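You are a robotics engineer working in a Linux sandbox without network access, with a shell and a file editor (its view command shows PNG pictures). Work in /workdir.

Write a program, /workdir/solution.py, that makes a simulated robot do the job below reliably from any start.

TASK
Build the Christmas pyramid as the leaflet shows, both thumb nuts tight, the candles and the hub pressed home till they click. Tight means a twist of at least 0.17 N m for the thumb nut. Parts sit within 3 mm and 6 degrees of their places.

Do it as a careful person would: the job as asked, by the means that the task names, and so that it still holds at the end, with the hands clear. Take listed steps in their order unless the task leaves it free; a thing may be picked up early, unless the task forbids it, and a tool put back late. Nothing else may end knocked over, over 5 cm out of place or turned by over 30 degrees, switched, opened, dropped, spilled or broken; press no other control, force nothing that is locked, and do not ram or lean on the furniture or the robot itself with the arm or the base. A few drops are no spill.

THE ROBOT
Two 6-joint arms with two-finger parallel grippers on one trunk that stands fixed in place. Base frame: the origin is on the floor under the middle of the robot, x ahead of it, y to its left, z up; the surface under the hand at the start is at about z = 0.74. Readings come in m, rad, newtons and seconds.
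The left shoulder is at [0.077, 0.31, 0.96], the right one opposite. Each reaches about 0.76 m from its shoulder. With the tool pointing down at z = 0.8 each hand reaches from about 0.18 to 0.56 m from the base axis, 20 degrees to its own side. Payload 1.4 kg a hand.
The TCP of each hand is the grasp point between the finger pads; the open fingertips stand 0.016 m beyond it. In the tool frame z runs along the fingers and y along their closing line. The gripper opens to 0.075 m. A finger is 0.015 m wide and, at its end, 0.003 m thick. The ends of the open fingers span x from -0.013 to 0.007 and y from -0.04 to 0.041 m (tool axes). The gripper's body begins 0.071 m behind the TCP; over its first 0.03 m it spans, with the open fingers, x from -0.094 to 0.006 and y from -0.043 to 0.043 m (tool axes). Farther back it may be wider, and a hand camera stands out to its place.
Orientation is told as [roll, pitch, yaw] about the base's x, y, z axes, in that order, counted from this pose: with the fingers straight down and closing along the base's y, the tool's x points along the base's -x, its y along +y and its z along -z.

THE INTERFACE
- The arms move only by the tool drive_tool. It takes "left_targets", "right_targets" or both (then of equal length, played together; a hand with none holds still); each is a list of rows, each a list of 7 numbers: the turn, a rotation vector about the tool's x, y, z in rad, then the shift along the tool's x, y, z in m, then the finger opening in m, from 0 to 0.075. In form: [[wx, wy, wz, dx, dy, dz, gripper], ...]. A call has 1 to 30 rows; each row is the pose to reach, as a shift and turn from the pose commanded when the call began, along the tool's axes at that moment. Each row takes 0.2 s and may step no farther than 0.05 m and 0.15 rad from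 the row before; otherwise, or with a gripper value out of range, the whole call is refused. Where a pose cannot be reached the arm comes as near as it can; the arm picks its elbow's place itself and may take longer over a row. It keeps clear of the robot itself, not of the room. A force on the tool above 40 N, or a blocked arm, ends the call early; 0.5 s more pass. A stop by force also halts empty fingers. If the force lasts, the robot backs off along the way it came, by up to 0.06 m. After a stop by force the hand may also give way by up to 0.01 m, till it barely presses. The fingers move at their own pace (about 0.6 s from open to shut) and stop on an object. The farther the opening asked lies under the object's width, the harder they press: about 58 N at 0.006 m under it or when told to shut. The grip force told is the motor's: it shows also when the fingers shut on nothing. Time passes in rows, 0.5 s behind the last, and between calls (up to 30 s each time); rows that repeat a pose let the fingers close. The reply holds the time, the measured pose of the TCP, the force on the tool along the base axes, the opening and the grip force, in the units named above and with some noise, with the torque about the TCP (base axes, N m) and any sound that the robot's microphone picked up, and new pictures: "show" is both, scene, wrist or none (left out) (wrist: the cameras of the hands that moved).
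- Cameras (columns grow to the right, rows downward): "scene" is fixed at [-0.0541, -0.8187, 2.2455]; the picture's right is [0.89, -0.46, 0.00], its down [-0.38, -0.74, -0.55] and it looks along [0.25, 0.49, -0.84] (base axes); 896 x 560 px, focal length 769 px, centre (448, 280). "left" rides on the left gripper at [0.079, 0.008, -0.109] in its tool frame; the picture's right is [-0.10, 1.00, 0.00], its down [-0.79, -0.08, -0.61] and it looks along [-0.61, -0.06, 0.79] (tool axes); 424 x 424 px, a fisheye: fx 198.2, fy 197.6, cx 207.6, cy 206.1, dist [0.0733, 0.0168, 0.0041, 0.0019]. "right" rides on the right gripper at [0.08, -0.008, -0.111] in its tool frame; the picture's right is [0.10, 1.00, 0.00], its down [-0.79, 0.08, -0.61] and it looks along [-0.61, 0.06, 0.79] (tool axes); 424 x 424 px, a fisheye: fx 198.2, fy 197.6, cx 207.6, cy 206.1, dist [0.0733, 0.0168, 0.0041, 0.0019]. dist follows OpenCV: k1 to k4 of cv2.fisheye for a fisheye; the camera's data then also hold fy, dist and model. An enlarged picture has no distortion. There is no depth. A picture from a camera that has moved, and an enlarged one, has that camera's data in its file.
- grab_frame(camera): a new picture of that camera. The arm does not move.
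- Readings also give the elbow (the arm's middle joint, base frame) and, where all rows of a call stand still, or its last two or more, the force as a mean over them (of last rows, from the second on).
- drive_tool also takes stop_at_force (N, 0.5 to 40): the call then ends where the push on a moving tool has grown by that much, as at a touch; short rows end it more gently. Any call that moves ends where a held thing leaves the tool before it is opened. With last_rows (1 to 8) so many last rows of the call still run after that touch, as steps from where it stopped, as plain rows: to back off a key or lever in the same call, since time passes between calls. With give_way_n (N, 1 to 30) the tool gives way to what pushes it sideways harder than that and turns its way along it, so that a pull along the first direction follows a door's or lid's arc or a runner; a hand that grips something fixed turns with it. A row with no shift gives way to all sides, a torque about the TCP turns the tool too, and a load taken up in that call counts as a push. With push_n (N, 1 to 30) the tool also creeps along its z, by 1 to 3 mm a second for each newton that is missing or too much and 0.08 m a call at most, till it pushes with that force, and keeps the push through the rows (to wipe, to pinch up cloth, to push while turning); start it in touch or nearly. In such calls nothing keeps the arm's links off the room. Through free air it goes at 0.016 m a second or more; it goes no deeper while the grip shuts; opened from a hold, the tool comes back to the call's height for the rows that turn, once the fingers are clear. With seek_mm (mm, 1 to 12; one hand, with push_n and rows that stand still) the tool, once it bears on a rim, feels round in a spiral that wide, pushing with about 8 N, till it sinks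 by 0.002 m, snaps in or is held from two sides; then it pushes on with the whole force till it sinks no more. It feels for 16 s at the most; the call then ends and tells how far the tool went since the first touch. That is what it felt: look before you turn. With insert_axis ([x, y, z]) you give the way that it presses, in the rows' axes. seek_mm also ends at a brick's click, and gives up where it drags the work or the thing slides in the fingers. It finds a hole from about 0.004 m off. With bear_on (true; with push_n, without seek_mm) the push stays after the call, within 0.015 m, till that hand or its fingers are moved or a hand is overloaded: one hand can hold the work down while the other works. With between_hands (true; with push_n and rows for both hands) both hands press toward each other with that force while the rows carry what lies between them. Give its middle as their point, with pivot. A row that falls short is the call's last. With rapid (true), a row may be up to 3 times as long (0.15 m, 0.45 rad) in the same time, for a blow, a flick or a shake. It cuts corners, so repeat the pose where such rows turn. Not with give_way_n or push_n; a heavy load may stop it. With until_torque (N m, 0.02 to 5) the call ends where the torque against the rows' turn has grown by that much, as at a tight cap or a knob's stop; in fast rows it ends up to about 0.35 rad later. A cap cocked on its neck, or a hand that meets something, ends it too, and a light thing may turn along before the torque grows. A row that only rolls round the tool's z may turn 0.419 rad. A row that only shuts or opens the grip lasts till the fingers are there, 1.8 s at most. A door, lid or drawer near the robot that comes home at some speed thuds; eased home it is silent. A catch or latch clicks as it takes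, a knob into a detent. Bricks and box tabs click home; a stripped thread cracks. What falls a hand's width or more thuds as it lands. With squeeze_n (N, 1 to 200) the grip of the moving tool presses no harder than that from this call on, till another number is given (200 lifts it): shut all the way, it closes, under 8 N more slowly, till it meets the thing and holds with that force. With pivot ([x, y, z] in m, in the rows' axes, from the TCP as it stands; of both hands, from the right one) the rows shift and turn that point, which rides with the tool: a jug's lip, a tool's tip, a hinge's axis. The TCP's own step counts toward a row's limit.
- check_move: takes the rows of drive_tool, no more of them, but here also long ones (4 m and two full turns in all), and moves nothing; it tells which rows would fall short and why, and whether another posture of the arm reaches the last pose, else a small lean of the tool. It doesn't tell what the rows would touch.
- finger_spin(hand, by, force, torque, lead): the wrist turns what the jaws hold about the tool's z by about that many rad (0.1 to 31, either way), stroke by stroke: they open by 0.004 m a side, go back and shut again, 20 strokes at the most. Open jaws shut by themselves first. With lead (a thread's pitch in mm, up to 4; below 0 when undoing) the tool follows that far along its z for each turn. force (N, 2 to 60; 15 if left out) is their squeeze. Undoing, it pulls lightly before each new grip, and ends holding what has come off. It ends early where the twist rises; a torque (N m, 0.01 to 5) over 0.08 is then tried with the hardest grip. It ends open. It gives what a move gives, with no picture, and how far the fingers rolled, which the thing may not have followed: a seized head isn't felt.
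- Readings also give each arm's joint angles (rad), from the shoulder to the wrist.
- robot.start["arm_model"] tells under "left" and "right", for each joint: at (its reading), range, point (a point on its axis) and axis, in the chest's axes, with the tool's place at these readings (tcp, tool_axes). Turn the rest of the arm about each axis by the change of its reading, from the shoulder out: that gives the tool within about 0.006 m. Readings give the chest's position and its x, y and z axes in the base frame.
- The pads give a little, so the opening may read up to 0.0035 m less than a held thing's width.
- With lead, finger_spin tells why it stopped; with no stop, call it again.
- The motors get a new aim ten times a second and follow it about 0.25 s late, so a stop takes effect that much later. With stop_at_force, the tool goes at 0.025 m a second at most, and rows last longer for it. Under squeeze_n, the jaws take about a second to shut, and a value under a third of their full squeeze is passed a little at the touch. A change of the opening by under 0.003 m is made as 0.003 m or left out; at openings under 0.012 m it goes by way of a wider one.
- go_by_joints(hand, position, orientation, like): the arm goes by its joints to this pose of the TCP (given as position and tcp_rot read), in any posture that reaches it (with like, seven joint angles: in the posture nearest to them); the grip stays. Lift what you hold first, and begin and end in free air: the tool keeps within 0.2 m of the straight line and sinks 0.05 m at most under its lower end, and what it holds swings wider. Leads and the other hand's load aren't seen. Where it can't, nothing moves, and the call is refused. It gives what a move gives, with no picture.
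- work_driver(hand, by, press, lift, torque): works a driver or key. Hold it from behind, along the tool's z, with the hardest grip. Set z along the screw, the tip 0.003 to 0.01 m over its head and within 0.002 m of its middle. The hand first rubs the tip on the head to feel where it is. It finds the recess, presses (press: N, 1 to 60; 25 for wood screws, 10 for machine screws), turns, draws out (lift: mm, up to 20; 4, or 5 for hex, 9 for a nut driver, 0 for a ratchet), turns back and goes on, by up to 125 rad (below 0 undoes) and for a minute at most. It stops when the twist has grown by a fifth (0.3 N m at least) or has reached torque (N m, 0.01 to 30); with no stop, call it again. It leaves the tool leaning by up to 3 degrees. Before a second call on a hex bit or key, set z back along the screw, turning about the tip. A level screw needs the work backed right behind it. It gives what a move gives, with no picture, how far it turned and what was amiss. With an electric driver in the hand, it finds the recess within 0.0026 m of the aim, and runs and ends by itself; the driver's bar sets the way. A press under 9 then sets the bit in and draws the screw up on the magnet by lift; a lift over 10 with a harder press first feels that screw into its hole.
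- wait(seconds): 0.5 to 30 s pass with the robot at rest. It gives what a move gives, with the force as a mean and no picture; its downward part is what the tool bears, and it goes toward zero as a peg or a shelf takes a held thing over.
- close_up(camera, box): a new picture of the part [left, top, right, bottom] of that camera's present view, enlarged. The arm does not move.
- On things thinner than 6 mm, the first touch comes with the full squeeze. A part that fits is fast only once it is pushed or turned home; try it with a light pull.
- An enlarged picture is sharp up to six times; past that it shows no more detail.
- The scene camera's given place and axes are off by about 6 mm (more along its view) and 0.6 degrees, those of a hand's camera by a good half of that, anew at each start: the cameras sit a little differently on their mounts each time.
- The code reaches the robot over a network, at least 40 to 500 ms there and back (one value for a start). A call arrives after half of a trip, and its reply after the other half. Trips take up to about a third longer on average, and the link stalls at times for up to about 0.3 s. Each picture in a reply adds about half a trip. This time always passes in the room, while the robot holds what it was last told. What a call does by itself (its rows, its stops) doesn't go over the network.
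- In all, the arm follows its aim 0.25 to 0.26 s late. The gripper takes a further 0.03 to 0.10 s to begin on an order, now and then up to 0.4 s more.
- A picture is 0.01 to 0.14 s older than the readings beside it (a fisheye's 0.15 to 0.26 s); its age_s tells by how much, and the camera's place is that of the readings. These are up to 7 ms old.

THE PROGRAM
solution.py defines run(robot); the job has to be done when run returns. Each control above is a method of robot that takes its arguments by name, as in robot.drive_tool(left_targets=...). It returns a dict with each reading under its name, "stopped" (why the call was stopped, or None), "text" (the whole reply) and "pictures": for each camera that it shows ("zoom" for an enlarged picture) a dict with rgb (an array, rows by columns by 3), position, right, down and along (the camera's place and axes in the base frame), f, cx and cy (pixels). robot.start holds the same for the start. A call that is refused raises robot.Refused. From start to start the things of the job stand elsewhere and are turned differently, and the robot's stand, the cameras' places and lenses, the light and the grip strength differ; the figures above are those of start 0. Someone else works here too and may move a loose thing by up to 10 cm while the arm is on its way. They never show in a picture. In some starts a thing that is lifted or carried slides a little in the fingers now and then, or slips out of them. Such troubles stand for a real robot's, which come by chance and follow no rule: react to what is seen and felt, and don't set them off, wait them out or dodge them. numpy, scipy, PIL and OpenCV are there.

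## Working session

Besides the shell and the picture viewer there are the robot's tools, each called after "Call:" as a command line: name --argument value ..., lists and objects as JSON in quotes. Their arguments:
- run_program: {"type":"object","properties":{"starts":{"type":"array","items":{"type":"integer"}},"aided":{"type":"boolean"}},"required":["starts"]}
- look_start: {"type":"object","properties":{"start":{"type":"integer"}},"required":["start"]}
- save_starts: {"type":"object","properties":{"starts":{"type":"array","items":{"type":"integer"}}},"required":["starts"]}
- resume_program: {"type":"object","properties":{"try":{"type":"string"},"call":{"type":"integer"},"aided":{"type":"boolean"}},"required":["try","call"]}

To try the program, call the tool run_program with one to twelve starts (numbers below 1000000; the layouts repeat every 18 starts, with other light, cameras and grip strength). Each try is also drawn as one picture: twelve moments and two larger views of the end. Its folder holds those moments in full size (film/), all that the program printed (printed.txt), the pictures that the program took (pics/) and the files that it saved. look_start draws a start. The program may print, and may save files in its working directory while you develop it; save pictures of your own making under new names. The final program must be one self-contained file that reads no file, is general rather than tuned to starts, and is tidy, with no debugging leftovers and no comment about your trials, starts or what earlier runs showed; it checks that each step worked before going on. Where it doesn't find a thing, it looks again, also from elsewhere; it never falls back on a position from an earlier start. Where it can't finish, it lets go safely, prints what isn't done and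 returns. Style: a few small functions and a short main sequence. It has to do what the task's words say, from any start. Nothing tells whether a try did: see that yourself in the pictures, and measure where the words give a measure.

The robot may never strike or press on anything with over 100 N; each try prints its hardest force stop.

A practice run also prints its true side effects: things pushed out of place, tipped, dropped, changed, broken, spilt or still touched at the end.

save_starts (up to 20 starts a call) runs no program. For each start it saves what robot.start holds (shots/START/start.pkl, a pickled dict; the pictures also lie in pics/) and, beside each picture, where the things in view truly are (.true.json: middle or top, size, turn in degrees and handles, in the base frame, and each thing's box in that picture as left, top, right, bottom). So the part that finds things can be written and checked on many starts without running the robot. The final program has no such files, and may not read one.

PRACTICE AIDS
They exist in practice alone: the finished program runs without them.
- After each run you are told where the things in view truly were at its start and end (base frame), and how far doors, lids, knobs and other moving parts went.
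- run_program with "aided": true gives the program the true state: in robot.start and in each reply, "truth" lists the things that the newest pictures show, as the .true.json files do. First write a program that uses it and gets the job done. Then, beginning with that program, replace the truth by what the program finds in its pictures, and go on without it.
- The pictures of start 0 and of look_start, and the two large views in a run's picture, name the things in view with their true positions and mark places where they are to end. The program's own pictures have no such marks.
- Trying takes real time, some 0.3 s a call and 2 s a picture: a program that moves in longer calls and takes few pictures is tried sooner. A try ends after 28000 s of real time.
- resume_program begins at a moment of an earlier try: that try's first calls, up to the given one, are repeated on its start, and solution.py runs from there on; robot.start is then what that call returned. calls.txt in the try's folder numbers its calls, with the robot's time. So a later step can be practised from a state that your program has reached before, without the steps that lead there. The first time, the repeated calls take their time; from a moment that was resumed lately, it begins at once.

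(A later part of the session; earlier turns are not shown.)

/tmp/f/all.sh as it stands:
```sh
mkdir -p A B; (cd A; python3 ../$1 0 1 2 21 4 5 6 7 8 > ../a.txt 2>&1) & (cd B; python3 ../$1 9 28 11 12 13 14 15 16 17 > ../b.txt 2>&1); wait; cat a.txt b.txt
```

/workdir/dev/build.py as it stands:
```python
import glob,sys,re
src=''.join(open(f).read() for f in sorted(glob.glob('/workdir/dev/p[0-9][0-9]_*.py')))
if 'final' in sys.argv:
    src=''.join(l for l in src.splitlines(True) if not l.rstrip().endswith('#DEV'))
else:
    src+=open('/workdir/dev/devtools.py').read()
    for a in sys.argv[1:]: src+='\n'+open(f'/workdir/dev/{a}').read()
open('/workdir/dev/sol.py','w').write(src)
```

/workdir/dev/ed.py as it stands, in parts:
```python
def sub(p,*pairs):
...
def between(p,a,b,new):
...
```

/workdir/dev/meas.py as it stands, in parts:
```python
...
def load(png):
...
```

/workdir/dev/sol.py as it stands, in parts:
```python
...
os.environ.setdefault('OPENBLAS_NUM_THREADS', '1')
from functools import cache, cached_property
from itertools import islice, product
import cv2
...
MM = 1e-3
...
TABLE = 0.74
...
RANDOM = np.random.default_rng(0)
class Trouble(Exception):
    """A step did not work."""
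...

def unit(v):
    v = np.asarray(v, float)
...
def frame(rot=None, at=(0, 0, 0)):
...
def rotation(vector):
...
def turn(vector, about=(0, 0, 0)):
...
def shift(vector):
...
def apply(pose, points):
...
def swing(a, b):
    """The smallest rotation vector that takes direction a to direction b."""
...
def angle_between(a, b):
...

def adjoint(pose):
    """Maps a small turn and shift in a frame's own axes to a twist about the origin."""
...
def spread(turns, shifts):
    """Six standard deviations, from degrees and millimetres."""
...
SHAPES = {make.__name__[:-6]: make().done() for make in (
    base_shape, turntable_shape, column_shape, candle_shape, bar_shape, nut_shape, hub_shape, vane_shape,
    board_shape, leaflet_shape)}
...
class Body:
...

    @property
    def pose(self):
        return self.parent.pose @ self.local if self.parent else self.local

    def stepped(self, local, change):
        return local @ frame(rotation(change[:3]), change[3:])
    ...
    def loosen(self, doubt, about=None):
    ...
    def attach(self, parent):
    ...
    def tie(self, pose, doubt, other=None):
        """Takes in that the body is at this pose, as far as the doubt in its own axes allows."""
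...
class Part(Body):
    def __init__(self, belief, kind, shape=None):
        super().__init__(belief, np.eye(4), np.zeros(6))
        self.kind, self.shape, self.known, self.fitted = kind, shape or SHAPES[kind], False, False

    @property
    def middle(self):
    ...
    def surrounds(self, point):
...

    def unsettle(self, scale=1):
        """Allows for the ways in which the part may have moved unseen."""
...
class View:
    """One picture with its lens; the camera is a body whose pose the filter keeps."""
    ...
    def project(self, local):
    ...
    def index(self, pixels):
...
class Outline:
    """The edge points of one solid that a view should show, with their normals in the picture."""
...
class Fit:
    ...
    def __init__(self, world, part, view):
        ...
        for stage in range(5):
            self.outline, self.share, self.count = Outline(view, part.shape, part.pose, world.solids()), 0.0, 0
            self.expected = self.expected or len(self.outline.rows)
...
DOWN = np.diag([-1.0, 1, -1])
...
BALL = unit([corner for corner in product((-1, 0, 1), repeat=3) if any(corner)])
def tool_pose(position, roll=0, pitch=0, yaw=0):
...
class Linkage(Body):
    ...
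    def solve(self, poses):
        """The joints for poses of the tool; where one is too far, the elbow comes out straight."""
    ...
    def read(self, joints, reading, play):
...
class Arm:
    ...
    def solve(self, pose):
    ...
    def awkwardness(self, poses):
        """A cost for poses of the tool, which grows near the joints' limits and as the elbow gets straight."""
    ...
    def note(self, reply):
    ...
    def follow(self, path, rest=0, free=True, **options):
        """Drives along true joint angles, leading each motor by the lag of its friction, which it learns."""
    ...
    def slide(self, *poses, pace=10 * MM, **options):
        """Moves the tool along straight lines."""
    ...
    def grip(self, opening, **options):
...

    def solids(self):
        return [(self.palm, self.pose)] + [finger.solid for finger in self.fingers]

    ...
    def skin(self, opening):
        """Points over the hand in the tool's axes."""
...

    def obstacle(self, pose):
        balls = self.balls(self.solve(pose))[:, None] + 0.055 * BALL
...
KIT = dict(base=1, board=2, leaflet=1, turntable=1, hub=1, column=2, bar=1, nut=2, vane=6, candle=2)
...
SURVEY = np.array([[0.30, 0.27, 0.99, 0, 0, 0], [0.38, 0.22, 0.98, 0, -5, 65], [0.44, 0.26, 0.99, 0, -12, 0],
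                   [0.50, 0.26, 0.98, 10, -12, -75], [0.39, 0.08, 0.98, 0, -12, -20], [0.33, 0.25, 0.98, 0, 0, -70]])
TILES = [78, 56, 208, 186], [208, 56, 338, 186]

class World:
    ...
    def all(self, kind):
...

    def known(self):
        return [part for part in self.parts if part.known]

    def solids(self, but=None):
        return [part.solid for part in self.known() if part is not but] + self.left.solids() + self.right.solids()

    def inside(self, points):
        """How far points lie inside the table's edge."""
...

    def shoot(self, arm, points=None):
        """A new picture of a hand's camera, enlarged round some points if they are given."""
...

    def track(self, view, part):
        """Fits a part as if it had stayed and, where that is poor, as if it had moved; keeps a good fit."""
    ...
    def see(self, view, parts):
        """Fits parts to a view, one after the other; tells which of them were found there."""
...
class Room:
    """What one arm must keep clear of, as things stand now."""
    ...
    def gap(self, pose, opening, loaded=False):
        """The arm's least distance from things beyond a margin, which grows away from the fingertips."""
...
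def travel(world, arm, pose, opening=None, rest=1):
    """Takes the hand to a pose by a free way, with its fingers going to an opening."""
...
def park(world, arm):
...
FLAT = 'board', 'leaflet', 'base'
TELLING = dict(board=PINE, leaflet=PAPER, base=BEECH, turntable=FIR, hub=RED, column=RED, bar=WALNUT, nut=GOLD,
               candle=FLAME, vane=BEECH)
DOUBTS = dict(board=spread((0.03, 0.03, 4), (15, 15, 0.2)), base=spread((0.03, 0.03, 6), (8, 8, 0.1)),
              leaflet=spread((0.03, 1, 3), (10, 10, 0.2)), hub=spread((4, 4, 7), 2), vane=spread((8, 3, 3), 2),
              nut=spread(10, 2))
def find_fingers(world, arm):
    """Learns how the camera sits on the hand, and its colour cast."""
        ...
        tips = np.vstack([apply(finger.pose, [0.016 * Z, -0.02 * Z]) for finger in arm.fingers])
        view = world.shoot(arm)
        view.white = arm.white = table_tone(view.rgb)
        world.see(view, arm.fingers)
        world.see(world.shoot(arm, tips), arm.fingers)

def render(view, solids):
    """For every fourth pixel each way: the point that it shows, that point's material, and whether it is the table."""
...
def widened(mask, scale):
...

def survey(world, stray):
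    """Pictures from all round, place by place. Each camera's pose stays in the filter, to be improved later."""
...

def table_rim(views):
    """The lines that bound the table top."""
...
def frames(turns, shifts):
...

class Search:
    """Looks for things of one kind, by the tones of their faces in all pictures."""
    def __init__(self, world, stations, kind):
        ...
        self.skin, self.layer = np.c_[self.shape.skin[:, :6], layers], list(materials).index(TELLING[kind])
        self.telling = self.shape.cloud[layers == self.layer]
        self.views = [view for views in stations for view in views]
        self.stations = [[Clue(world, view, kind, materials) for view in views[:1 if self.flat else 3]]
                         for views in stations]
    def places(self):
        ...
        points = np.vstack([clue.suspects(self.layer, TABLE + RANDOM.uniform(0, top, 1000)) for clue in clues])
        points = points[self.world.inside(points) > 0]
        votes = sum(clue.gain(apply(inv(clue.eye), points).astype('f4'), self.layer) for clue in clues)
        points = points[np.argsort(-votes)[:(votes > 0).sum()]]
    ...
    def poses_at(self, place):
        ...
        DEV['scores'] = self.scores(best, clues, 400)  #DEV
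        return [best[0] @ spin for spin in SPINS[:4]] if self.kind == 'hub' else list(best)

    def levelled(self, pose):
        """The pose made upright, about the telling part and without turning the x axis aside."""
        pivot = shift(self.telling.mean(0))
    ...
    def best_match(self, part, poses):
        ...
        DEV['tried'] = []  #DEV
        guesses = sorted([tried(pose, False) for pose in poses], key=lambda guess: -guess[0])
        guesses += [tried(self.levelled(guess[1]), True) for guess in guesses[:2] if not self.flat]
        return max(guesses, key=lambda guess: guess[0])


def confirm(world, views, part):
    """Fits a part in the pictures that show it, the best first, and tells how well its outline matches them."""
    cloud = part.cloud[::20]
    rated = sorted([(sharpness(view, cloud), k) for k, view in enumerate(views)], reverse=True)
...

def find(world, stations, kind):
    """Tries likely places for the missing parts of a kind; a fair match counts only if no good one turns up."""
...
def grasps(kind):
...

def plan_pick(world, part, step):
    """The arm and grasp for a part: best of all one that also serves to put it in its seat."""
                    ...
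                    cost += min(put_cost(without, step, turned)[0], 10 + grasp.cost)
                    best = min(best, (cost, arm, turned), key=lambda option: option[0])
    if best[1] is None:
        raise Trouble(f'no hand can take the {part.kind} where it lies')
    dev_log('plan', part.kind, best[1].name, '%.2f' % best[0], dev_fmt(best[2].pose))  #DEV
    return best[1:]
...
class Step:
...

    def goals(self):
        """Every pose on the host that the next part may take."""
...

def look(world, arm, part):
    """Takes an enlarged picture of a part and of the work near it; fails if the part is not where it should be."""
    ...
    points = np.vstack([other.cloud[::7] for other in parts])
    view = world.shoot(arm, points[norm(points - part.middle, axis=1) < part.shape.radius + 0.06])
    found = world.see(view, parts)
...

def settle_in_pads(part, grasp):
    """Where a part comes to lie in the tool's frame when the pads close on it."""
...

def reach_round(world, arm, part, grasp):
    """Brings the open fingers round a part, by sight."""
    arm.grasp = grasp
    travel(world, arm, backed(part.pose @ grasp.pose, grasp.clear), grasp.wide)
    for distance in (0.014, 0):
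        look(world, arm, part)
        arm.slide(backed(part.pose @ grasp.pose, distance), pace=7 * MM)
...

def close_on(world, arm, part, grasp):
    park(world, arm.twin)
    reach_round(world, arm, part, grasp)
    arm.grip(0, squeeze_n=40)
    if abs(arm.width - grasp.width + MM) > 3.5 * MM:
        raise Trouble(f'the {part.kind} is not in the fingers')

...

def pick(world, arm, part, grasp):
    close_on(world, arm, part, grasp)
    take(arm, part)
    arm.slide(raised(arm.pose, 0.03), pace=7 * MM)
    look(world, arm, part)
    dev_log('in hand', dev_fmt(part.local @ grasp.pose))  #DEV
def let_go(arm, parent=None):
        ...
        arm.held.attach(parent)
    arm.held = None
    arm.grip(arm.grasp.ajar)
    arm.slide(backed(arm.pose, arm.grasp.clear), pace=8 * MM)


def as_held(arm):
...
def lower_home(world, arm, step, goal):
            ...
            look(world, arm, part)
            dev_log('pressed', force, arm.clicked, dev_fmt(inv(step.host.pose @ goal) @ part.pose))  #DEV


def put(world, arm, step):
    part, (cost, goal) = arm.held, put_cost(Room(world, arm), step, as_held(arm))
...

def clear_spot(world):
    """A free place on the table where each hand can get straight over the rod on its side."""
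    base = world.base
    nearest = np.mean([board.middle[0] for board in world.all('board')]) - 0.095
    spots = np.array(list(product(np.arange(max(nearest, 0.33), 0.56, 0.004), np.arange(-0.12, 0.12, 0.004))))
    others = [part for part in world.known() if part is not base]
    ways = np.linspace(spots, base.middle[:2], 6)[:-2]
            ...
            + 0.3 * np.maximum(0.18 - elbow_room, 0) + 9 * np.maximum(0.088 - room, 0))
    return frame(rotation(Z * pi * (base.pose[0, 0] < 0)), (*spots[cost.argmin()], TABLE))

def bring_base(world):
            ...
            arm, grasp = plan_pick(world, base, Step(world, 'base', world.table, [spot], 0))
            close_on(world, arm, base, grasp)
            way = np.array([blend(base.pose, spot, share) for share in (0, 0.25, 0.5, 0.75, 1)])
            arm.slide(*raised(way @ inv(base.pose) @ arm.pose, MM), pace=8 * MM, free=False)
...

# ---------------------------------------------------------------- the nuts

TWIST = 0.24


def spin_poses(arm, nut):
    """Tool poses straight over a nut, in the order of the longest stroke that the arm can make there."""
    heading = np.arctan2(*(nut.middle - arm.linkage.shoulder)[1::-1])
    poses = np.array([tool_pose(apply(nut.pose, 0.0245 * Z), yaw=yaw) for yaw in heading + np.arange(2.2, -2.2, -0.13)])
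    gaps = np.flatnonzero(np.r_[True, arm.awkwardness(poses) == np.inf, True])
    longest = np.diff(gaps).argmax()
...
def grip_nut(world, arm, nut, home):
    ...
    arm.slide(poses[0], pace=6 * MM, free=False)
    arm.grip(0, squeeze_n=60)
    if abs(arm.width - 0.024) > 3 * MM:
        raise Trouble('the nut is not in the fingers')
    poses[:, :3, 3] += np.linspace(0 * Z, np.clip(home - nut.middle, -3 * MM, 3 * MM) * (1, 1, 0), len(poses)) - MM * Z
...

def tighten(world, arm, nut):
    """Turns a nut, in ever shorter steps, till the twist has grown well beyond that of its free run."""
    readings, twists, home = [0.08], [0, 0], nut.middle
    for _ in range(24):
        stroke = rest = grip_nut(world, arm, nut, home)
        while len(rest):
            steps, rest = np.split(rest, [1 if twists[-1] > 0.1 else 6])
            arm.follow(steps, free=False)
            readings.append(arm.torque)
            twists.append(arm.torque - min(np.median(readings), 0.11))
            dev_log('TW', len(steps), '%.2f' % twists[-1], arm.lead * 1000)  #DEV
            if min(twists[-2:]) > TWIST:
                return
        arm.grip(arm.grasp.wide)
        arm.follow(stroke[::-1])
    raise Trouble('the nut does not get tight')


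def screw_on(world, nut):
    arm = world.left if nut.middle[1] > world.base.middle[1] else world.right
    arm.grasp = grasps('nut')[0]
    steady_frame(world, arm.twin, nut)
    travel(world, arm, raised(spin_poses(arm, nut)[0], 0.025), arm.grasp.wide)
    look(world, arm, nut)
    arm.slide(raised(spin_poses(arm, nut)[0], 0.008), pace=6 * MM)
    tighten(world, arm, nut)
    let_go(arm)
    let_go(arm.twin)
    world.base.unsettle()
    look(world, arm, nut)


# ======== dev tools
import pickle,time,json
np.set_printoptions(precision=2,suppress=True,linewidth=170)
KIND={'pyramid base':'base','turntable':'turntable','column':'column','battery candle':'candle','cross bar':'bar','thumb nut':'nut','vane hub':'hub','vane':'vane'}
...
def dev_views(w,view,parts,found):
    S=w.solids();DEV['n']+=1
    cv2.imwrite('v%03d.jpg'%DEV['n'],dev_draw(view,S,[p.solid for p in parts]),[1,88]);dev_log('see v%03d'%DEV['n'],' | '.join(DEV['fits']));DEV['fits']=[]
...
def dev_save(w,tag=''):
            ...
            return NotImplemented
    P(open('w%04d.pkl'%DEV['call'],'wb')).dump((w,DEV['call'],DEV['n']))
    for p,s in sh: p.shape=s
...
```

```bash
cd /workdir/dev; export PYTHONPATH=$PYTHONPATH:/workdir/dev; mkdir -p old; cp p*.py old/; python3 - <<'E'
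from ed import *
sub('p01_maths.py',("from functools import cache, cached_property\n","from contextlib import suppress\nfrom functools import cache, cached_property\n"),
("def adjoint(pose):","def bearing(vector):\n    return np.arctan2(vector[1], vector[0])\n\n\ndef adjoint(pose):"))
sub('p04_filter.py',("        self.kind, self.shape, self.known, self.fitted = kind, shape or SHAPES[kind], False, False\n",
"        self.kind, self.shape, self.known, self.fitted = kind, shape or SHAPES[kind], False, False\n        self.slack, self.turned = kind == 'nut', 0\n"),
("    def unsettle(self, scale=1):","    def forget(self):\n        self.put(self.pose, np.zeros(6))\n        self.known = self.fitted = False\n\n    def unsettle(self, scale=1):"))
sub('p05_vision.py',("Outline(view, part.shape, part.pose, world.solids()), 0.0, 0","Outline(view, part.shape, part.pose, world.solids(view)), 0.0, 0"))
sub('p06_arm.py',("    def solids(self):\n        return [(self.palm","    def steady_torque(self):\n        self.note(self.robot.wait(seconds=0.5))\n        return self.torque\n\n    def solids(self):\n        return [(self.palm"),
("    def obstacle(self, pose):","""    def box_round(self, points):
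        \"\"\"The square of the camera's picture that holds some points.\"\"\"
        pixels = self.lens.project(apply(inv(self.camera.pose), points))
        side = int(np.clip(np.ptp(pixels, axis=0).max() + 16, 72, 280))
        corner = np.clip((pixels.min(0) + pixels.max(0) - side) / 2, 2, self.lens.size - side - 2).astype(int)
        return [*corner.tolist(), *(corner + side).tolist()]

    def picture(self, box=None):
        if box is None:
            return self.robot.grab_frame(camera=self.name)['pictures'][self.name]
        return self.robot.close_up(camera=self.name, box=box)['pictures']['zoom']

    def shoot(self, points=None):
        \"\"\"A new view of the camera, enlarged round some points if they are given.\"\"\"
        return View(self.picture(None if points is None else self.box_round(points)), self.camera, self.white)

    def obstacle(self, pose):"""))
between('p07_world.py',"    def shoot(self, arm, points=None):","    def track(self, view, part):","")
sub('p07_world.py',("""    def solids(self, but=None):
        return [part.solid for part in self.known() if part is not but] + self.left.solids() + self.right.solids()
""","""    def solids(self, view):
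        \"\"\"All that may hide things in a view; in an older view the hand has been masked out instead.\"\"\"
        hands = self.left.solids() + self.right.solids() if view.camera.parent else []
        return [part.solid for part in self.known()] + hands

    def nearer_arm(self, part):
        return self.left if part.middle[1] > self.base.middle[1] else self.right
"""))
sub('p08_finder.py',("view = world.shoot(arm)","view = arm.shoot()"),("world.shoot(arm, tips)","arm.shoot(tips)"))
between('p08_finder.py',"def survey(world, stray):","def table_rim(views):",'''def station(arm, eye, boxes):
    """A wide view and enlarged ones. The camera's pose stays in the filter as an eye, to be improved later."""
    eye.put(np.eye(4), np.zeros(6), arm.camera)
    eye.attach(None)
    views = [View(arm.picture(box), eye, arm.white) for box in boxes]
    for view in views:
        view.free &= ~widened(~render(view, arm.solids())[2], 4)
    return views


def survey(world, stray):
    """Pictures from all round, place by place."""
    stations = []
    for arm in world.arms:
        for place in SURVEY + stray * RANDOM.uniform(-1, 1, 6) * (0.02, 0.04, 0, 6, 6, 12):
            place = place * (1, arm.side, 1, arm.side, 1, arm.side)
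            travel(world, arm, tool_pose(place[:3], *radians(place[3:])), 0.02, rest=2)
            stations.append(station(arm, world.eyes[len(stations)], TILES))
        park(world, arm)
    return stations


''')
sub('p07_world.py',("TILES = [78, 56, 208, 186], [208, 56, 338, 186]","TILES = None, [78, 56, 208, 186], [208, 56, 338, 186]"))
sub('p08_finder.py',('''    """A wide view and enlarged ones. The camera's pose stays in the filter as an eye, to be improved later."""''','''    """Some views from where the hand is. The camera's pose stays in the filter as an eye, to be improved later."""'''),
("""        self.telling = self.shape.cloud[layers == self.layer]
        self.views = [view for views in stations for view in views]
""","""        self.telling = telling_points(kind)
"""),
("class Search:","""def telling_points(kind):
    return SHAPES[kind].cloud[SHAPES[kind].skin[:, 6] == TELLING[kind]]


class Search:"""),
("""        points = points[self.world.inside(points) > 0]
""","""        known = [part.cloud for part in self.world.known() if part.kind != 'board'] + [0 * Z]
        beside = cKDTree(np.vstack(known)).query(points, distance_upper_bound=4 * MM)[0]
        points = points[(self.world.inside(points) > 0) & (beside == np.inf)]
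"""),
("""        return [best[0] @ spin for spin in SPINS[:4]] if self.kind == 'hub' else list(best)
""","""        if self.kind == 'hub':
            return [best[0] @ spin for spin in SPINS[:4]]
        return [pose @ FLIPS[int(self.kind == 'base' and pose[0, 0] < 0)] for pose in best]
"""))
between('p08_finder.py',"\n    def levelled(self, pose):","\n\ndef confirm(","")
between('p08_finder.py',"def find(world, stations, kind):",None,'''def levelled(kind, pose):
    """The pose made upright, about the telling part and without turning the x axis aside."""
    pivot = shift(telling_points(kind).mean(0))
    return frame(rotation(Z * bearing(pose[:, 0])), (pose @ pivot)[:3, 3]) @ inv(pivot)


def best_match(world, views, part, poses):
    """The match, pose and doubt of the guess that the edges bear out best; an upright one gets a start."""
    def tried(pose, level):
        doubt = DOUBTS.get(part.kind, spread(5, 2)) * np.where(level, (0.05, 0.05, 1, 1, 1, 1), 1)
        for _ in range(2):
            match, pose = try_pose(world, views, part, pose, doubt)
            if match < 0.5:
                break
        DEV['tried'].append('%.2f/%.0f' % (match, degrees(np.arccos(pose[2, 2].clip(-1, 1)))))  #DEV
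        return match + 0.025 * level, pose, doubt

    DEV['tried'] = []  #DEV
    guesses = sorted([tried(pose, False) for pose in poses], key=lambda guess: -guess[0])
    guesses += [tried(levelled(part.kind, guess[1]), True) for guess in guesses[:2] if part.kind not in FLAT]
    return max(guesses, key=lambda guess: guess[0])


def accept(world, views, part, match, pose, doubt):
    part.forget()
    if match > 0.62:
        try_pose(world, views, part, pose, doubt, keep=True)
    dev_log('ACCEPT', part.known, part.kind, '%.2f' % match, part.middle * 1000, part.pose[:3, 2], *DEV['tried'])  #DEV


def find(world, stations, kind):
    """Tries likely places for the missing parts of a kind; a fair match counts only if no good one turns up."""
    def is_new(point):
        return not any(part.known and part.surrounds(point) for part in world.all(kind))

    def take(guess):
        if world.missing(kind) and is_new(apply(guess[1], search.telling.mean(0))):
            accept(world, views, world.missing(kind)[0], *guess)

    search, views, fair = Search(world, stations, kind), sum(stations, []), []
    for place in islice(filter(is_new, search.places()), 2 * len(world.missing(kind)) + 6):
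        fair.append(best_match(world, views, world.missing(kind)[0], search.poses_at(place)))
        dev_log('place', kind, place * 1000, DEV['scores'], *DEV['tried'])  #DEV
        if fair[-1][0] > 0.72:
            take(fair.pop())
        if not world.missing(kind):
            return
    for guess in sorted(fair, key=lambda guess: -guess[0]):
        take(guess)


def recheck(world, views, part, at_work):
    """Looks whether a part is still where it was. What earlier steps have built in is only measured anew."""
    if part.parent:
        part.unsettle()
        match = confirm(world, views, part)
        dev_log('recheck', part.kind, '%.2f' % match, DEV['shares'])  #DEV
        if match < 0.5 and part.kind == at_work:
            part.forget()
    else:
        fitted = part.fitted
        match, pose, doubt = best_match(world, views, part, [part.pose])
        accept(world, views, part, match - 0.05 * (part.kind not in FLAT), pose, doubt)
        part.fitted = fitted


def take_stock(world, at_work=None):
    """Looks all round for every thing, and again from other places if some are missing."""
    for _ in range(2):
        stations = survey(world, world.rim is not None)
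        for kind in KIT:
            for part in world.all(kind):
                if part.known:
                    recheck(world, sum(stations, []), part, at_work)
            if world.missing(kind):
                if kind in FLAT:
                    world.rim = table_rim([views[0] for views in stations])
                find(world, stations, kind)
        if all(part.known for part in world.parts):
            return
''')
sub('p07_world.py',("    def known(self):","    def missing(self, kind):\n        return [part for part in self.all(kind) if not part.known]\n\n    def known(self):"))

# plan
between('p09_plan.py',"def plan_pick(world, part, step):",None,'''def hand_sweep(arm, grasp):
    """Points that the hand passes as it opens and backs away, in the part's frame."""
    return np.vstack([apply(backed(grasp.pose, distance), arm.skin(opening))
                      for distance, opening in ((0, grasp.width), (0, grasp.wide), (0.012, grasp.wide))])


def relays(giver, held, takers):
    """Those of the other hand's grasps, each with a cost, that leave the giver's fingers room."""
    tree = cKDTree(hand_sweep(giver, held))
    for cost, grasp in takers:
        sweep = hand_sweep(giver.twin, grasp)[::3]
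        margin = np.minimum(3 * MM + 0.1 * norm(sweep - grasp.pose[:3, 3], axis=1), 0.015)
        for symmetry in SYMMETRIES[grasp.kind][::2 if len(SYMMETRIES[grasp.kind]) > 4 else 1]:
            if (tree.query(apply(symmetry, sweep), distance_upper_bound=0.016)[0] > margin).all():
                yield cost, grasp.turned(symmetry)


def rated_grasps(world, arm, part, step):
    """All of an arm's grasps by how well they serve to put a part in its seat."""
    room = Room(world, arm, [], part)
    costs = [min(put_cost(room, step, grasp)[0], 10 + grasp.cost) for grasp in grasps(part.kind)]
    return sorted(zip(costs, grasps(part.kind)), key=lambda option: option[0])


def plan_pick(world, part, step):
    """The arm and grasp for a part: one that also serves to put it in its seat, else one to hand it over with."""
    best, others = (np.inf, None, None), []
    for arm in world.nearer_arm(part), world.nearer_arm(part).twin:
        room, without = Room(world, arm, []), Room(world, arm, [], part)
        for grasp in grasps(part.kind):
            if grasp.cost < best[0]:
                cost, turned = pick_cost(room, part, grasp)
                if cost + grasp.cost < best[0]:
                    others.append((cost + 0.5 * grasp.cost, arm, turned))
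                    best = min(best, (cost + put_cost(without, step, turned)[0], arm, turned), key=first)
    if best[1] is None and others:
        takers = {arm: rated_grasps(world, arm.twin, part, step)[:16] for arm in {option[1] for option in others}}
        best = min([(cost + next(relays(arm, grasp, takers[arm]), [np.inf])[0], arm, grasp)
                    for cost, arm, grasp in sorted(others, key=first)[:24]], key=first)
        DEV['relay'] = True  #DEV
    if best[0] == np.inf:
        raise Trouble(f'no hand can take the {part.kind} where it lies')
    dev_log('plan', part.kind, best[1].name, '%.2f' % best[0], dev_fmt(best[2].pose), DEV.pop('relay', ''))  #DEV
    return best[1:]


def meeting_pose(world, giver, grasp):
    """Where the giver may hold its part so that the other hand can take it with a grasp."""
    places = RANDOM.uniform((0.3, -0.2, TABLE + 0.1), (0.5, 0.2, TABLE + 0.33), (30000, 3))
    poses = frames(Rotation.random(len(places), RANDOM).as_rotvec(), places)
    gives, takes = poses @ inv(giver.held.local), poses @ grasp.pose
    costs = 2 * places[:, 2] + sum(np.maximum(arm.awkwardness(tools), arm.awkwardness(backed(tools, grasp.clear)))
                                   for arm, tools in ((giver, gives), (giver.twin, takes)))
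    room = Room(world, giver, [])
    for k in np.argsort(costs)[:min(np.isfinite(costs).sum(), 150)]:
        if all(room.gap(backed(gives[k], distance), grasp.wide, True) > 0.008 for distance in (0, grasp.clear)):
            beside = Room(world, giver.twin, [gives[k]], giver.held)
            if beside.gap(takes[k], grasp.wide) > 0 and beside.gap(backed(takes[k], grasp.clear), grasp.wide) > 0.008:
                dev_log('meeting', '%.2f' % costs[k], places[k], giver.solve(gives[k]), giver.twin.solve(takes[k]))  #DEV
                return gives[k]
''')
sub('p01_maths.py',("def unit(v):","def first(option):\n    return option[0]\n\n\ndef unit(v):"))
sub('p09_plan.py',("key=lambda option: option[0])\n\n\ndef plan_pick","key=first)\n\n\ndef plan_pick"))
import re
s=open('p08_finder.py').read().replace("key=lambda guess: -guess[0]","key=first, reverse=True").replace("key=lambda guess: guess[0]","key=first");open('p08_finder.py','w').write(s)

# work
s=open('p10_work.py').read();i=s.index("\n\n# ---------------------------------------------------------------- the nuts")
open('p10_work.py','w').write(s[:i]);open('p12_nuts.py','w').write(s[i:])
sub('p10_work.py',("world.shoot(arm, points[","arm.shoot(points["),
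("""    def goals(self):""","""    @property
    def done(self):
        return all(part.fitted and not part.slack for part in self.parts)

    def goals(self):"""),
("def settle_in_pads(part, grasp):",'''def inspect(world, part):
    """Looks at a nut or a vane closely from two sides, since from afar it looks much the same either way up."""
    arm, views = world.nearer_arm(part), []
    park(world, arm.twin)
    heading, room = bearing(part.middle - arm.linkage.shoulder), Room(world, arm)
    for eye, side in zip(world.eyes, (-1, 1)):
        poses = [backed(tool_pose(part.middle, 0, pitch, heading) @ turn(Z * side * spin), distance) for pitch, spin, distance
                 in product(radians(range(-60, 16, 15)), (1.0, 1.4), (0.06, 0.08))]
        k = easiest(room, poses, 0.075, 0.015, 0)[1]
        if k is not None:
            travel(world, arm, poses[k], 0.075, rest=2)
            views += station(arm, eye, [arm.box_round(np.vstack(part.cloud[::20, None] + 0.012 * BALL))])
    if part.kind == 'vane':
        guesses = [part.pose, part.pose @ turn(pi * X, 0.01 * Z)]
    else:
        guesses = [turn(swing(part.pose[:3, 2], way), part.middle) @ part.pose for way in BALL]
    if views:
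        accept(world, views, part, *best_match(world, views, part, guesses))
    for view in views: dev_views(world, view, [part], [part])  #DEV
    if not part.known:
        raise Trouble(f'the {part.kind} is not where it was')


def settle_in_pads(part, grasp):'''),
("""    arm.grasp = grasp
    travel(world, arm, backed(part.pose @ grasp.pose, grasp.clear), grasp.wide)
""","""    travel(world, arm, backed(part.pose @ grasp.pose, grasp.clear), grasp.wide)
    arm.grasp = grasp
"""),
("""    park(world, arm.twin)
    reach_round(world, arm, part, grasp)
    arm.grip(0, squeeze_n=40)
    if abs(arm.width - grasp.width + MM) > 3.5 * MM:
""","""    reach_round(world, arm, part, grasp)
    if not pinches(arm):
"""),
("def close_on(world, arm, part, grasp):","""def pinches(arm, force=40):
    \"\"\"Shuts the fingers and tells whether they hold something of the right width.\"\"\"
    arm.grip(0, squeeze_n=force)
    return abs(arm.width - arm.grasp.width + MM) < 3.5 * MM


def close_on(world, arm, part, grasp):"""),
("""def pick(world, arm, part, grasp):
    close_on(world, arm, part, grasp)
    take(arm, part)
    arm.slide(raised(arm.pose, 0.03), pace=7 * MM)
""","""def lift(arm, step):
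    \"\"\"Raises the held part till it is clear of the hole or the pin that it may be on.\"\"\"
    offsets = (step.host.pose @ step.seats - arm.held.pose)[:, :3, 3]
    heights = offsets[norm(offsets[:, :2], axis=1) < 0.012, 2] + step.rise
    arm.slide(raised(arm.pose, max([0.03, *heights])), pace=7 * MM)


def pick(world, arm, part, grasp, step):
    park(world, arm.twin)
    close_on(world, arm, part, grasp)
    take(arm, part)
    lift(arm, step)
"""),
("""    arm.held = None
    arm.grip(arm.grasp.ajar)
    arm.slide(backed(arm.pose, arm.grasp.clear), pace=8 * MM)
""","""    arm.held = None
    arm.grip(max(arm.grasp.ajar, arm.opening))
    arm.slide(backed(arm.pose, arm.grasp.clear), pace=8 * MM)
    arm.grasp = None
"""),
("""            dev_log('pressed', force, arm.clicked, dev_fmt(inv(step.host.pose @ goal) @ part.pose))  #DEV
""","""            dev_log('pressed', force, arm.clicked, dev_fmt(inv(step.host.pose @ goal) @ part.pose))  #DEV
    if step.clicks and not arm.clicked:
        raise Trouble(f'the {part.kind} does not click')
"""))
between('p10_work.py',"def put(world, arm, step):","def clear_spot(world):",'''def check_seat(world, arm, step, part, goal):
    """Looks whether a part that has been let go sits in its place; a click is proof enough."""
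    part.loosen(spread(1, (0.5, 0.5, 1)))
    part.fitted = True
    seen = world.see_work(arm, part)
    off = part.local[:3, 3] - goal[:3, 3]
    dev_log('LEFT', part.kind, dev_fmt(inv(goal) @ part.local), seen, arm.clicked)  #DEV
    if not step.clicks and not (seen and norm(off) < 5 * MM and angle_between(part.local[:3, 2], goal[:3, 2]) < 0.17):
        part.fitted = False
        part.attach(None)
        raise Trouble(f'the {part.kind} does not sit in its place')
    part.tie(step.host.pose @ goal, spread((1.2, 1.2, 2 if part.kind in ('vane', 'bar') else 90), 0.5), step.host)


def put(world, arm, step, goal):
    part = arm.held
    dev_log('put', part.kind, (step.host.pose @ goal @ inv(part.local))[:3, :3].T.ravel())  #DEV
    travel(world, arm, raised(step.host.pose @ goal @ inv(part.local), step.rise))
    look(world, arm, part)
    for body, point in step.mouths(goal):
        find_mouth(world, arm, lambda: step.host.pose @ goal, body, point)
    lower_home(world, arm, step, goal)
    let_go(arm, step.host)
    check_seat(world, arm, step, part, goal)


''')
between('p10_work.py',"def look(world, arm, part):","def inspect(",'''def sees(world, arm, part):
    """Takes an enlarged picture of a part and of the work near it; tells what was found in it."""
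    near = norm((part.middle - world.base.middle)[:2]) < 0.12
    parts = [other for other in world.parts if near and other.fitted and other is not part] + [part]
    points = np.vstack([other.cloud[::7] for other in parts])
    return world.see(arm.shoot(points[norm(points - part.middle, axis=1) < part.shape.radius + 0.06]), parts)


def look(world, arm, part):
    found = sees(world, arm, part)
    if part not in found and not (part.fitted and found):
        raise Trouble(f'the {part.kind} is not seen where it should be')


''')
sub('p10_work.py',("seen = world.see_work(arm, part)","seen = part in sees(world, arm, part)"),
("""    nearest = np.mean([board.middle[0] for board in world.all('board')]) - 0.095
    spots = np.array(list(product(np.arange(max(nearest, 0.33), 0.56, 0.004), np.arange(-0.12, 0.12, 0.004))))
""","""    spots = np.array(list(product(np.arange(0.33, 0.56, 0.004), np.arange(-0.12, 0.12, 0.004))))
    spots = spots[world.inside(spots) > 0.09]
"""),
("    return frame(rotation(Z * pi * (base.pose[0, 0] < 0)), (*spots[cost.argmin()], TABLE))","    return shift((*spots[cost.argmin()], TABLE))"),
("            close_on(world, arm, base, grasp)\n","            park(world, arm.twin)\n            close_on(world, arm, base, grasp)\n"))
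open('p11_regrasp.py','w').write('''

# ---------------------------------------------------------------- handing over, turning the rotor

def hand_over(world, giver, step):
    """Passes the held part to the other hand, in a grasp that suits its seat better."""
    part, taker = giver.held, giver.twin
    for _, grasp in islice(relays(giver, as_held(giver), rated_grasps(world, taker, part, step)[:16]), 12):
        pose = meeting_pose(world, giver, grasp)
        if pose is not None:
            break
    else:
        raise Trouble(f'the {part.kind} cannot be handed over')
    dev_log('HAND OVER', dev_fmt(grasp.pose))  #DEV
    travel(world, giver, pose)
    look(world, giver, part)
    close_on(world, taker, part, grasp)
    take(taker, part)
    giver.held = None
    let_go(giver)
    look(world, taker, part)
    dev_log('in hand', dev_fmt(part.local @ grasp.pose))  #DEV
    park(world, giver)


def swing_rotor(world, arm, step, angle):
    """Turns the rotor with the fingers forked loosely round one of its vanes."""
    turntable, room = step.host.parent, Room(world, arm, [])
    turns = np.array([turn(Z * angle * share, step.host.middle) for share in np.linspace(0, 1, 7)])
    options = [(pick_cost(room, vane, grasp)[0] + grasp.cost + arm.awkwardness(turns @ vane.pose @ grasp.pose).max(),
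                vane, grasp) for vane in step.parts if vane.fitted for grasp in grasps('vane') if grasp.cost < 0.55]
    cost, vane, grasp = min(options, key=first)
    dev_log('SWING', degrees(angle), cost)  #DEV
    if cost == np.inf:
        return False
    park(world, arm.twin)
    reach_round(world, arm, vane, grasp)
    arm.grip(grasp.width + 3.5 * MM)
    arm.slide(*[turn(Z * angle * share, step.host.middle) @ arm.pose for share in np.linspace(0, 1, 7)[1:]], pace=6 * MM)
    turntable.local = turntable.local @ turn(Z * angle)
    turntable.loosen(spread((0, 0, 6), 0))
    let_go(arm)
    look(world, arm, vane)
    return True


def turn_rotor(world, arm, step):
    """Turns the rotor till a free socket faces an arm."""
    for _ in range(8):
        facing = arm.linkage.shoulder - step.host.middle
        angle = min([bearing(facing @ (step.host.pose @ goal)[:3, :3]) for goal in step.goals()], key=abs)
        dev_log('rotor', degrees(angle))  #DEV
        if abs(angle) < radians(33):
            return
        angle = np.sign(angle) * min(abs(angle) - radians(12), radians(60))
        if not any(swing_rotor(world, hand, step, angle * share) for share in (1, 0.5) for hand in (arm, arm.twin)):
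            return
''')
between('p12_nuts.py',"def tighten(world, arm, nut):",None,'''def tighten(world, arm, nut):
    """Turns a nut, in short steps towards the end, till the twist stays well beyond that of its free run."""
    readings, twist, home = [0.08], 0, nut.middle
    for _ in range(24):
        stroke = rest = grip_nut(world, arm, nut, home)
        while len(rest):
            steps, rest = np.split(rest, [1 if twist > 0.1 or nut.turned > FREE_RUN else 6])
            arm.follow(steps, free=False)
            nut.turned += SPIN_STEP * len(steps)
            readings.append(arm.torque)
            friction = min(np.median(readings), 0.11)
            twist = arm.torque - friction
            dev_log('TW', len(steps), '%.1f %.2f %.2f' % (nut.turned, arm.torque, twist), arm.lead * 1000)  #DEV
            if twist > TWIST and arm.steady_torque() - friction > TWIST:
                dev_log('TIGHT', arm.torque, friction, nut.turned)  #DEV
                nut.slack = False
                return
        arm.grip(arm.grasp.wide)
        arm.follow(stroke[::-1])
    raise Trouble('the nut does not get tight')


def screw_on(world, nut):
    arm, grasp = world.nearer_arm(nut), grasps('nut')[0]
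    steady_frame(world, arm.twin, nut)
    travel(world, arm, raised(spin_poses(arm, nut)[0], 0.025), grasp.wide)
    arm.grasp = grasp
    look(world, arm, nut)
    arm.slide(raised(spin_poses(arm, nut)[0], 0.008), pace=6 * MM)
    tighten(world, arm, nut)
    let_go(arm)
    let_go(arm.twin)
    world.base.unsettle()
    look(world, arm, nut)
''')
sub('p12_nuts.py',("TWIST = 0.24\n","TWIST = 0.22\nSPIN_STEP = 0.13\nFREE_RUN = 36\n"),
("    heading = np.arctan2(*(nut.middle - arm.linkage.shoulder)[1::-1])\n    poses = np.array([tool_pose(apply(nut.pose, 0.0245 * Z), yaw=yaw) for yaw in heading + np.arange(2.2, -2.2, -0.13)])\n",
"    yaws = bearing(nut.middle - arm.linkage.shoulder) + np.arange(2.2, -2.2, -SPIN_STEP)\n    poses = np.array([tool_pose(apply(nut.pose, 0.0245 * Z), yaw=yaw) for yaw in yaws])\n"),
("""    arm.grip(0, squeeze_n=60)
    if abs(arm.width - 0.024) > 3 * MM:
""","""    if not pinches(arm, 60):
"""))
open('p13_main.py','w').write('''

# ---------------------------------------------------------------- the job

def leaflet_steps(world):
    def at(*place):
        return shift(np.array(place) * MM)

    base, turntable, hub = world.base, world.all('turntable')[0], world.all('hub')[0]
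    return [Step(world, 'base', world.table, [at(0, 0, 0)], 0),
            Step(world, 'turntable', base, [at(0, 0, 18)], 10),
            Step(world, 'candle', base, [at(x, 0, 18.5) for x in (62, -62)], 10.2, clicks=True),
            Step(world, 'column', base, [at(0, y, 58.6) for y in (62, -62)], 108.4),
            Step(world, 'bar', base, [at(0, 0, 106.6) @ turn(Z * pi / 2)], 22.4, spindle=turntable),
            Step(world, 'nut', base, [at(0, y, 117.6) for y in (62, -62)], 6.4),
            Step(world, 'hub', turntable, [at(0, 0, 122)], 12, clicks=True),
            Step(world, 'vane', hub, [spin @ at(19, 0, 17.6) for spin in SPINS[::4]], 11)]


def add_part(world, step, part):
    """Takes a loose part to a free seat, from hand to hand if it lies the wrong way."""
    if part.kind == 'vane':
        turn_rotor(world, world.nearer_arm(part), step)
    if part.kind in ('nut', 'vane'):
        inspect(world, part)
    arm, grasp = plan_pick(world, part, step)
    pick(world, arm, part, grasp, step)
    for _ in range(4):
        cost, goal = put_cost(Room(world, arm), step, as_held(arm))
        dev_log('put cost', cost)  #DEV
        if cost < np.inf:
            return put(world, arm, step, goal)
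        hand_over(world, arm, step)
        arm = arm.twin
    raise Trouble(f'no grasp brings the {part.kind} to its place')


def advance(world, step, setbacks):
    """Does the next piece of a step. After a setback another part comes first."""
    slack = [part for part in step.parts if part.fitted and part.slack]
    loose = sorted([part for part in step.parts if part.known and not part.fitted], key=lambda part: (
        part.kind == 'vane' and part.pose[2, 2] > 0, norm(part.middle - world.base.middle)))
    if not world.base.known or not slack + loose:
        raise Trouble(f'a {step.kind if world.base.known else "base"} is not found')
    if step.kind == 'base':
        bring_base(world)
    elif slack:
        screw_on(world, slack[0])
    else:
        add_part(world, step, loose[setbacks % len(loose)])


def set_down(world, arm):
    """Lays the held part on a free spot of a board, upright if the arm can."""
    part, room = arm.held, Room(world, arm)
    board = max(world.all('board'), key=lambda board: arm.side * board.middle[1])
    spots = apply(board.pose, np.mgrid[-90:91:15, -60:61:15, 17:18].reshape(3, -1).T * MM)
    others = np.vstack([other.cloud for other in world.known() if other not in (board, part)])
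    spots = spots[np.argsort(-np.minimum(cKDTree(others[:, :2]).query(spots[:, :2])[0], 0.08) + 0.05 * spots[:, 0])[:8]]
    for attitude in (inv(part.local), frame(DOWN)):
        cloud = apply(attitude @ part.local, part.shape.cloud)
        foot = shift(-np.r_[cloud[:, :2].mean(0), cloud[:, 2].min()])
        poses = [shift(spot) @ spin @ foot @ attitude for spot in spots for spin in SPINS]
        k = easiest(room, raised(np.array(poses), 3 * MM), arm.grasp.ajar, arm.grasp.clear, 0.04)[1]
        if k is not None:
            travel(world, arm, raised(poses[k], 0.04))
            arm.slide(poses[k], pace=6 * MM, free=False)
            return let_go(arm)
    raise Trouble(f'there is no place to lay the {part.kind} down')


def clear_hands(world, step):
    """Frees both hands, lays down what they still hold and parks them."""
    for arm in world.arms:
        if arm.held and not pinches(arm):
            arm.held.forget()
            arm.held = None
        if arm.grasp and not arm.held:
            let_go(arm)
    for arm in world.arms:
        if arm.held:
            lift(arm, step)
            set_down(world, arm)
    for arm in sorted(world.arms, key=lambda arm: -arm.pose[2, 3]):
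        park(world, arm)


def carry_out(world, step):
    """Works at a step till it is done; after each trouble it frees the hands and looks round anew."""
    setbacks, tidy = 0, True
    while not step.done:
        try:
            if not tidy:
                clear_hands(world, step)
                take_stock(world, step.kind)
                tidy = True
                dev_save(world, 'recovered')  #DEV
            advance(world, step, setbacks)
            dev_save(world, step.kind)  #DEV
        except (Trouble, world.robot.Refused) as trouble:
            print(f'Setback: {trouble}.')
            dev_log('TROUBLE', trouble)  #DEV
            setbacks, tidy = setbacks + 1, False
            if setbacks > 4 + len(step.parts):
                return False
    return True


def run(robot):
    robot = Counter(robot)  #DEV
    world = World(robot)
    steps = leaflet_steps(world)
    for arm in world.arms:
        park(world, arm)
        find_fingers(world, arm)
    take_stock(world)
    dev_save(world, 'stock')  #DEV
    for step in steps:
        if not carry_out(world, step):
            break
    with suppress(Trouble, robot.Refused):
        clear_hands(world, step)
    undone = [step.kind for step in steps if not step.done]
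    print('Not done: ' + ', '.join(undone) if undone else 'The pyramid is built.')
''')
sub('devtools.py',("S=w.solids();","S=w.solids(view);"))
E
cat > xf.py <<'E'
exec(open('/workdir/dev/sol.py').read())
E
sed -n '2,$p' old/../old/xf.py 2>/dev/null | head -1; ls old
```

```text
p01_maths.py
p02_shapes.py
p03_parts.py
p04_filter.py
p05_vision.py
p06_arm.py
p07_world.py
p08_finder.py
p09_plan.py
p10_work.py
pshapes.py
```

```bash
cd /workdir/dev; export PYTHONPATH=$PYTHONPATH:/workdir/dev; cat > xf.py <<'E'
exec(open('/workdir/dev/sol.py').read())
import glob
class Fake:
    def __init__(s,path): s.start,s.log=pickle.load(open(path,'rb'));s.i=0;s.log+=[[e for e in s.log if 'right_targets' in e[1]][0]]*3
    def __getattr__(s,k):
        def f(**a):
            while s.log[s.i][0]!=k: s.i+=1
            s.i+=1;return s.log[s.i-1][2]
        return f
def replay(s):
    DEV['quiet']=1
    w=World(Fake(sorted(glob.glob(f'/workdir/runs/*_start{s}/replies.pkl'))[-1]))
    for arm in w.arms: park(w,arm);find_fingers(w,arm)
    return w,survey(w,0)
def sheet(w,stations,idx,name='/tmp/m.png',cols=4):
    V=[v for s in stations for v in s];S=[p.solid for p in w.known()]
    ims=[dev_draw(V[i],S) for i in idx];cv2.imwrite(name,np.vstack([np.hstack(ims[k:k+cols]) for k in range(0,len(ims),cols)]))
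def stock(w,S):
    for kind in KIT:
        t=time.time()
        if kind in FLAT: w.rim=table_rim([x[0] for x in S])
        find(w,S,kind)
        dev_log('TIME',kind,'%.1f'%(time.time()-t))
def report(w,s):
    T=[t for t in dev_truth(s) if t['name'] in KIND];A=[];B=[]
    for t in T:
        c=[p for p in w.known() if p.kind==KIND[t['name']]]
        if c:
            p=min(c,key=lambda p:norm(p.middle-t['centre']))
            if norm(p.middle-t['centre'])<.03 and t['tilt']==0: A.append(t['centre']);B.append(p.middle)
    A,B=np.array(A),np.array(B);a,b=(A-A.mean(0))@(1,1j,0),(B-B.mean(0))@(1,1j,0);G=shift(A.mean(0)*(1,1,0))@turn(Z*np.angle((a*b.conj()).sum()))@shift(-B.mean(0)*(1,1,0));out=[];E=[]
    for t in T:
        c=[p for p in w.known() if p.kind==KIND[t['name']]]
        if not c: out.append('%s MISSING'%t['name']);continue
        p=min(c,key=lambda p:norm(apply(G,p.middle)-t['centre']));d=(apply(G,p.middle)-t['centre'])*1000;P=G@p.pose
        tilt=degrees(np.arccos(np.clip(P[2,2],-1,1)));yaw=degrees(np.arctan2(P[1,0],P[0,0]))
        if p.kind in('bar','column'): tilt=min(tilt,180-tilt)
        per=dict(vane=360,bar=180,hub=60,turntable=120,base=180).get(p.kind,1);dy=(yaw-t['yaw']-dict(base=90,turntable=30).get(p.kind,0)+per/2)%per-per/2
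        E.append(norm(d))
        if norm(d)>4 or abs(tilt-t['tilt'])>7 or abs(dy)>5: out.append('%s %s d %s tilt %.0f/%.0f dyaw %.0f'%(p.kind,np.array(t['centre'][:2])*1000,d.round(0),tilt,t['tilt'],dy))
    print('start',s,'median %.1f'%np.median(E),'unknown',[p.kind for p in w.parts if not p.known],*['\n    '+o for o in out],flush=True)
E
python3 build.py; python3 -m pyflakes sol.py 2>/dev/null | head; cat > /tmp/f/t.py <<'E'
exec(open('/workdir/dev/xf.py').read())
import sys
for s in map(int,sys.argv[1:]):
    t=time.time();w,S=replay(s);dev_log('START',s);stock(w,S);report(w,s)
    DEV['call']=s;dev_save(w);os.rename('w%04d.pkl'%s,'/tmp/f/w%02d.pkl'%(s%18))
E
cd /tmp/f; time bash all.sh t.py
```

```text
start 0 median 2.6 unknown [] 
    bar [340. 380.] d [ 0.  3. -2.] tilt 6/15 dyaw 0 
    nut [ 620. -136.] d [ 2. -1. -2.] tilt 3/90 dyaw -0
start 1 median 1.7 unknown []
start 2 median 1.6 unknown [] 
    hub [ 612. -308.] d [ 2. -2. -2.] tilt 28/29 dyaw 6
start 21 median 1.7 unknown []
start 4 median 1.4 unknown [] 
    bar [335. 380.] d [-1.  2.  0.] tilt 0/180 dyaw 0
start 5 median 1.6 unknown [] 
    vane [ 423. -195.] d [-1. -1. -0.] tilt 7/0 dyaw 1
start 6 median 1.9 unknown [] 
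    nut [632.   4.] d [ 2. -1. -2.] tilt 2/180 dyaw -0 
    hub [ 652. -193.] d [ 2. -2. -2.] tilt 29/30 dyaw -6
start 7 median 1.5 unknown []
start 8 median 1.5 unknown [] 
    vane [ 409. -190.] d [-1. -1.  0.] tilt 9/0 dyaw -0
start 9 median 1.7 unknown []
start 28 median 1.5 unknown []
start 11 median 2.2 unknown [] 
    nut [ 581. -153.] d [ 2. -1. -2.] tilt 49/90 dyaw 0
start 12 median 1.9 unknown []
start 13 median 2.5 unknown [] 
    nut [ 488. -153.] d [ 1. -0. -2.] tilt 4/90 dyaw -0 
    hub [ 519. -417.] d [ 2. -4. -3.] tilt 0/0 dyaw -0
start 14 median 1.8 unknown [] 
    hub [ 642. -320.] d [ 1. -1. -0.] tilt 30/31 dyaw -5
start 15 median 1.8 unknown [] 
    nut [ 637. -148.] d [ 1. -2. -0.] tilt 60/90 dyaw -0
start 16 median 2.1 unknown [] 
    vane [ 454. -198.] d [-1. -2. -1.] tilt 8/0 dyaw 0 
    vane [516. -92.] d [ 0. -2. -0.] tilt 7/0 dyaw -0
start 17 median 1.6 unknown []
real	2m52.854s
user	5m34.933s
sys	0m1.387s
```

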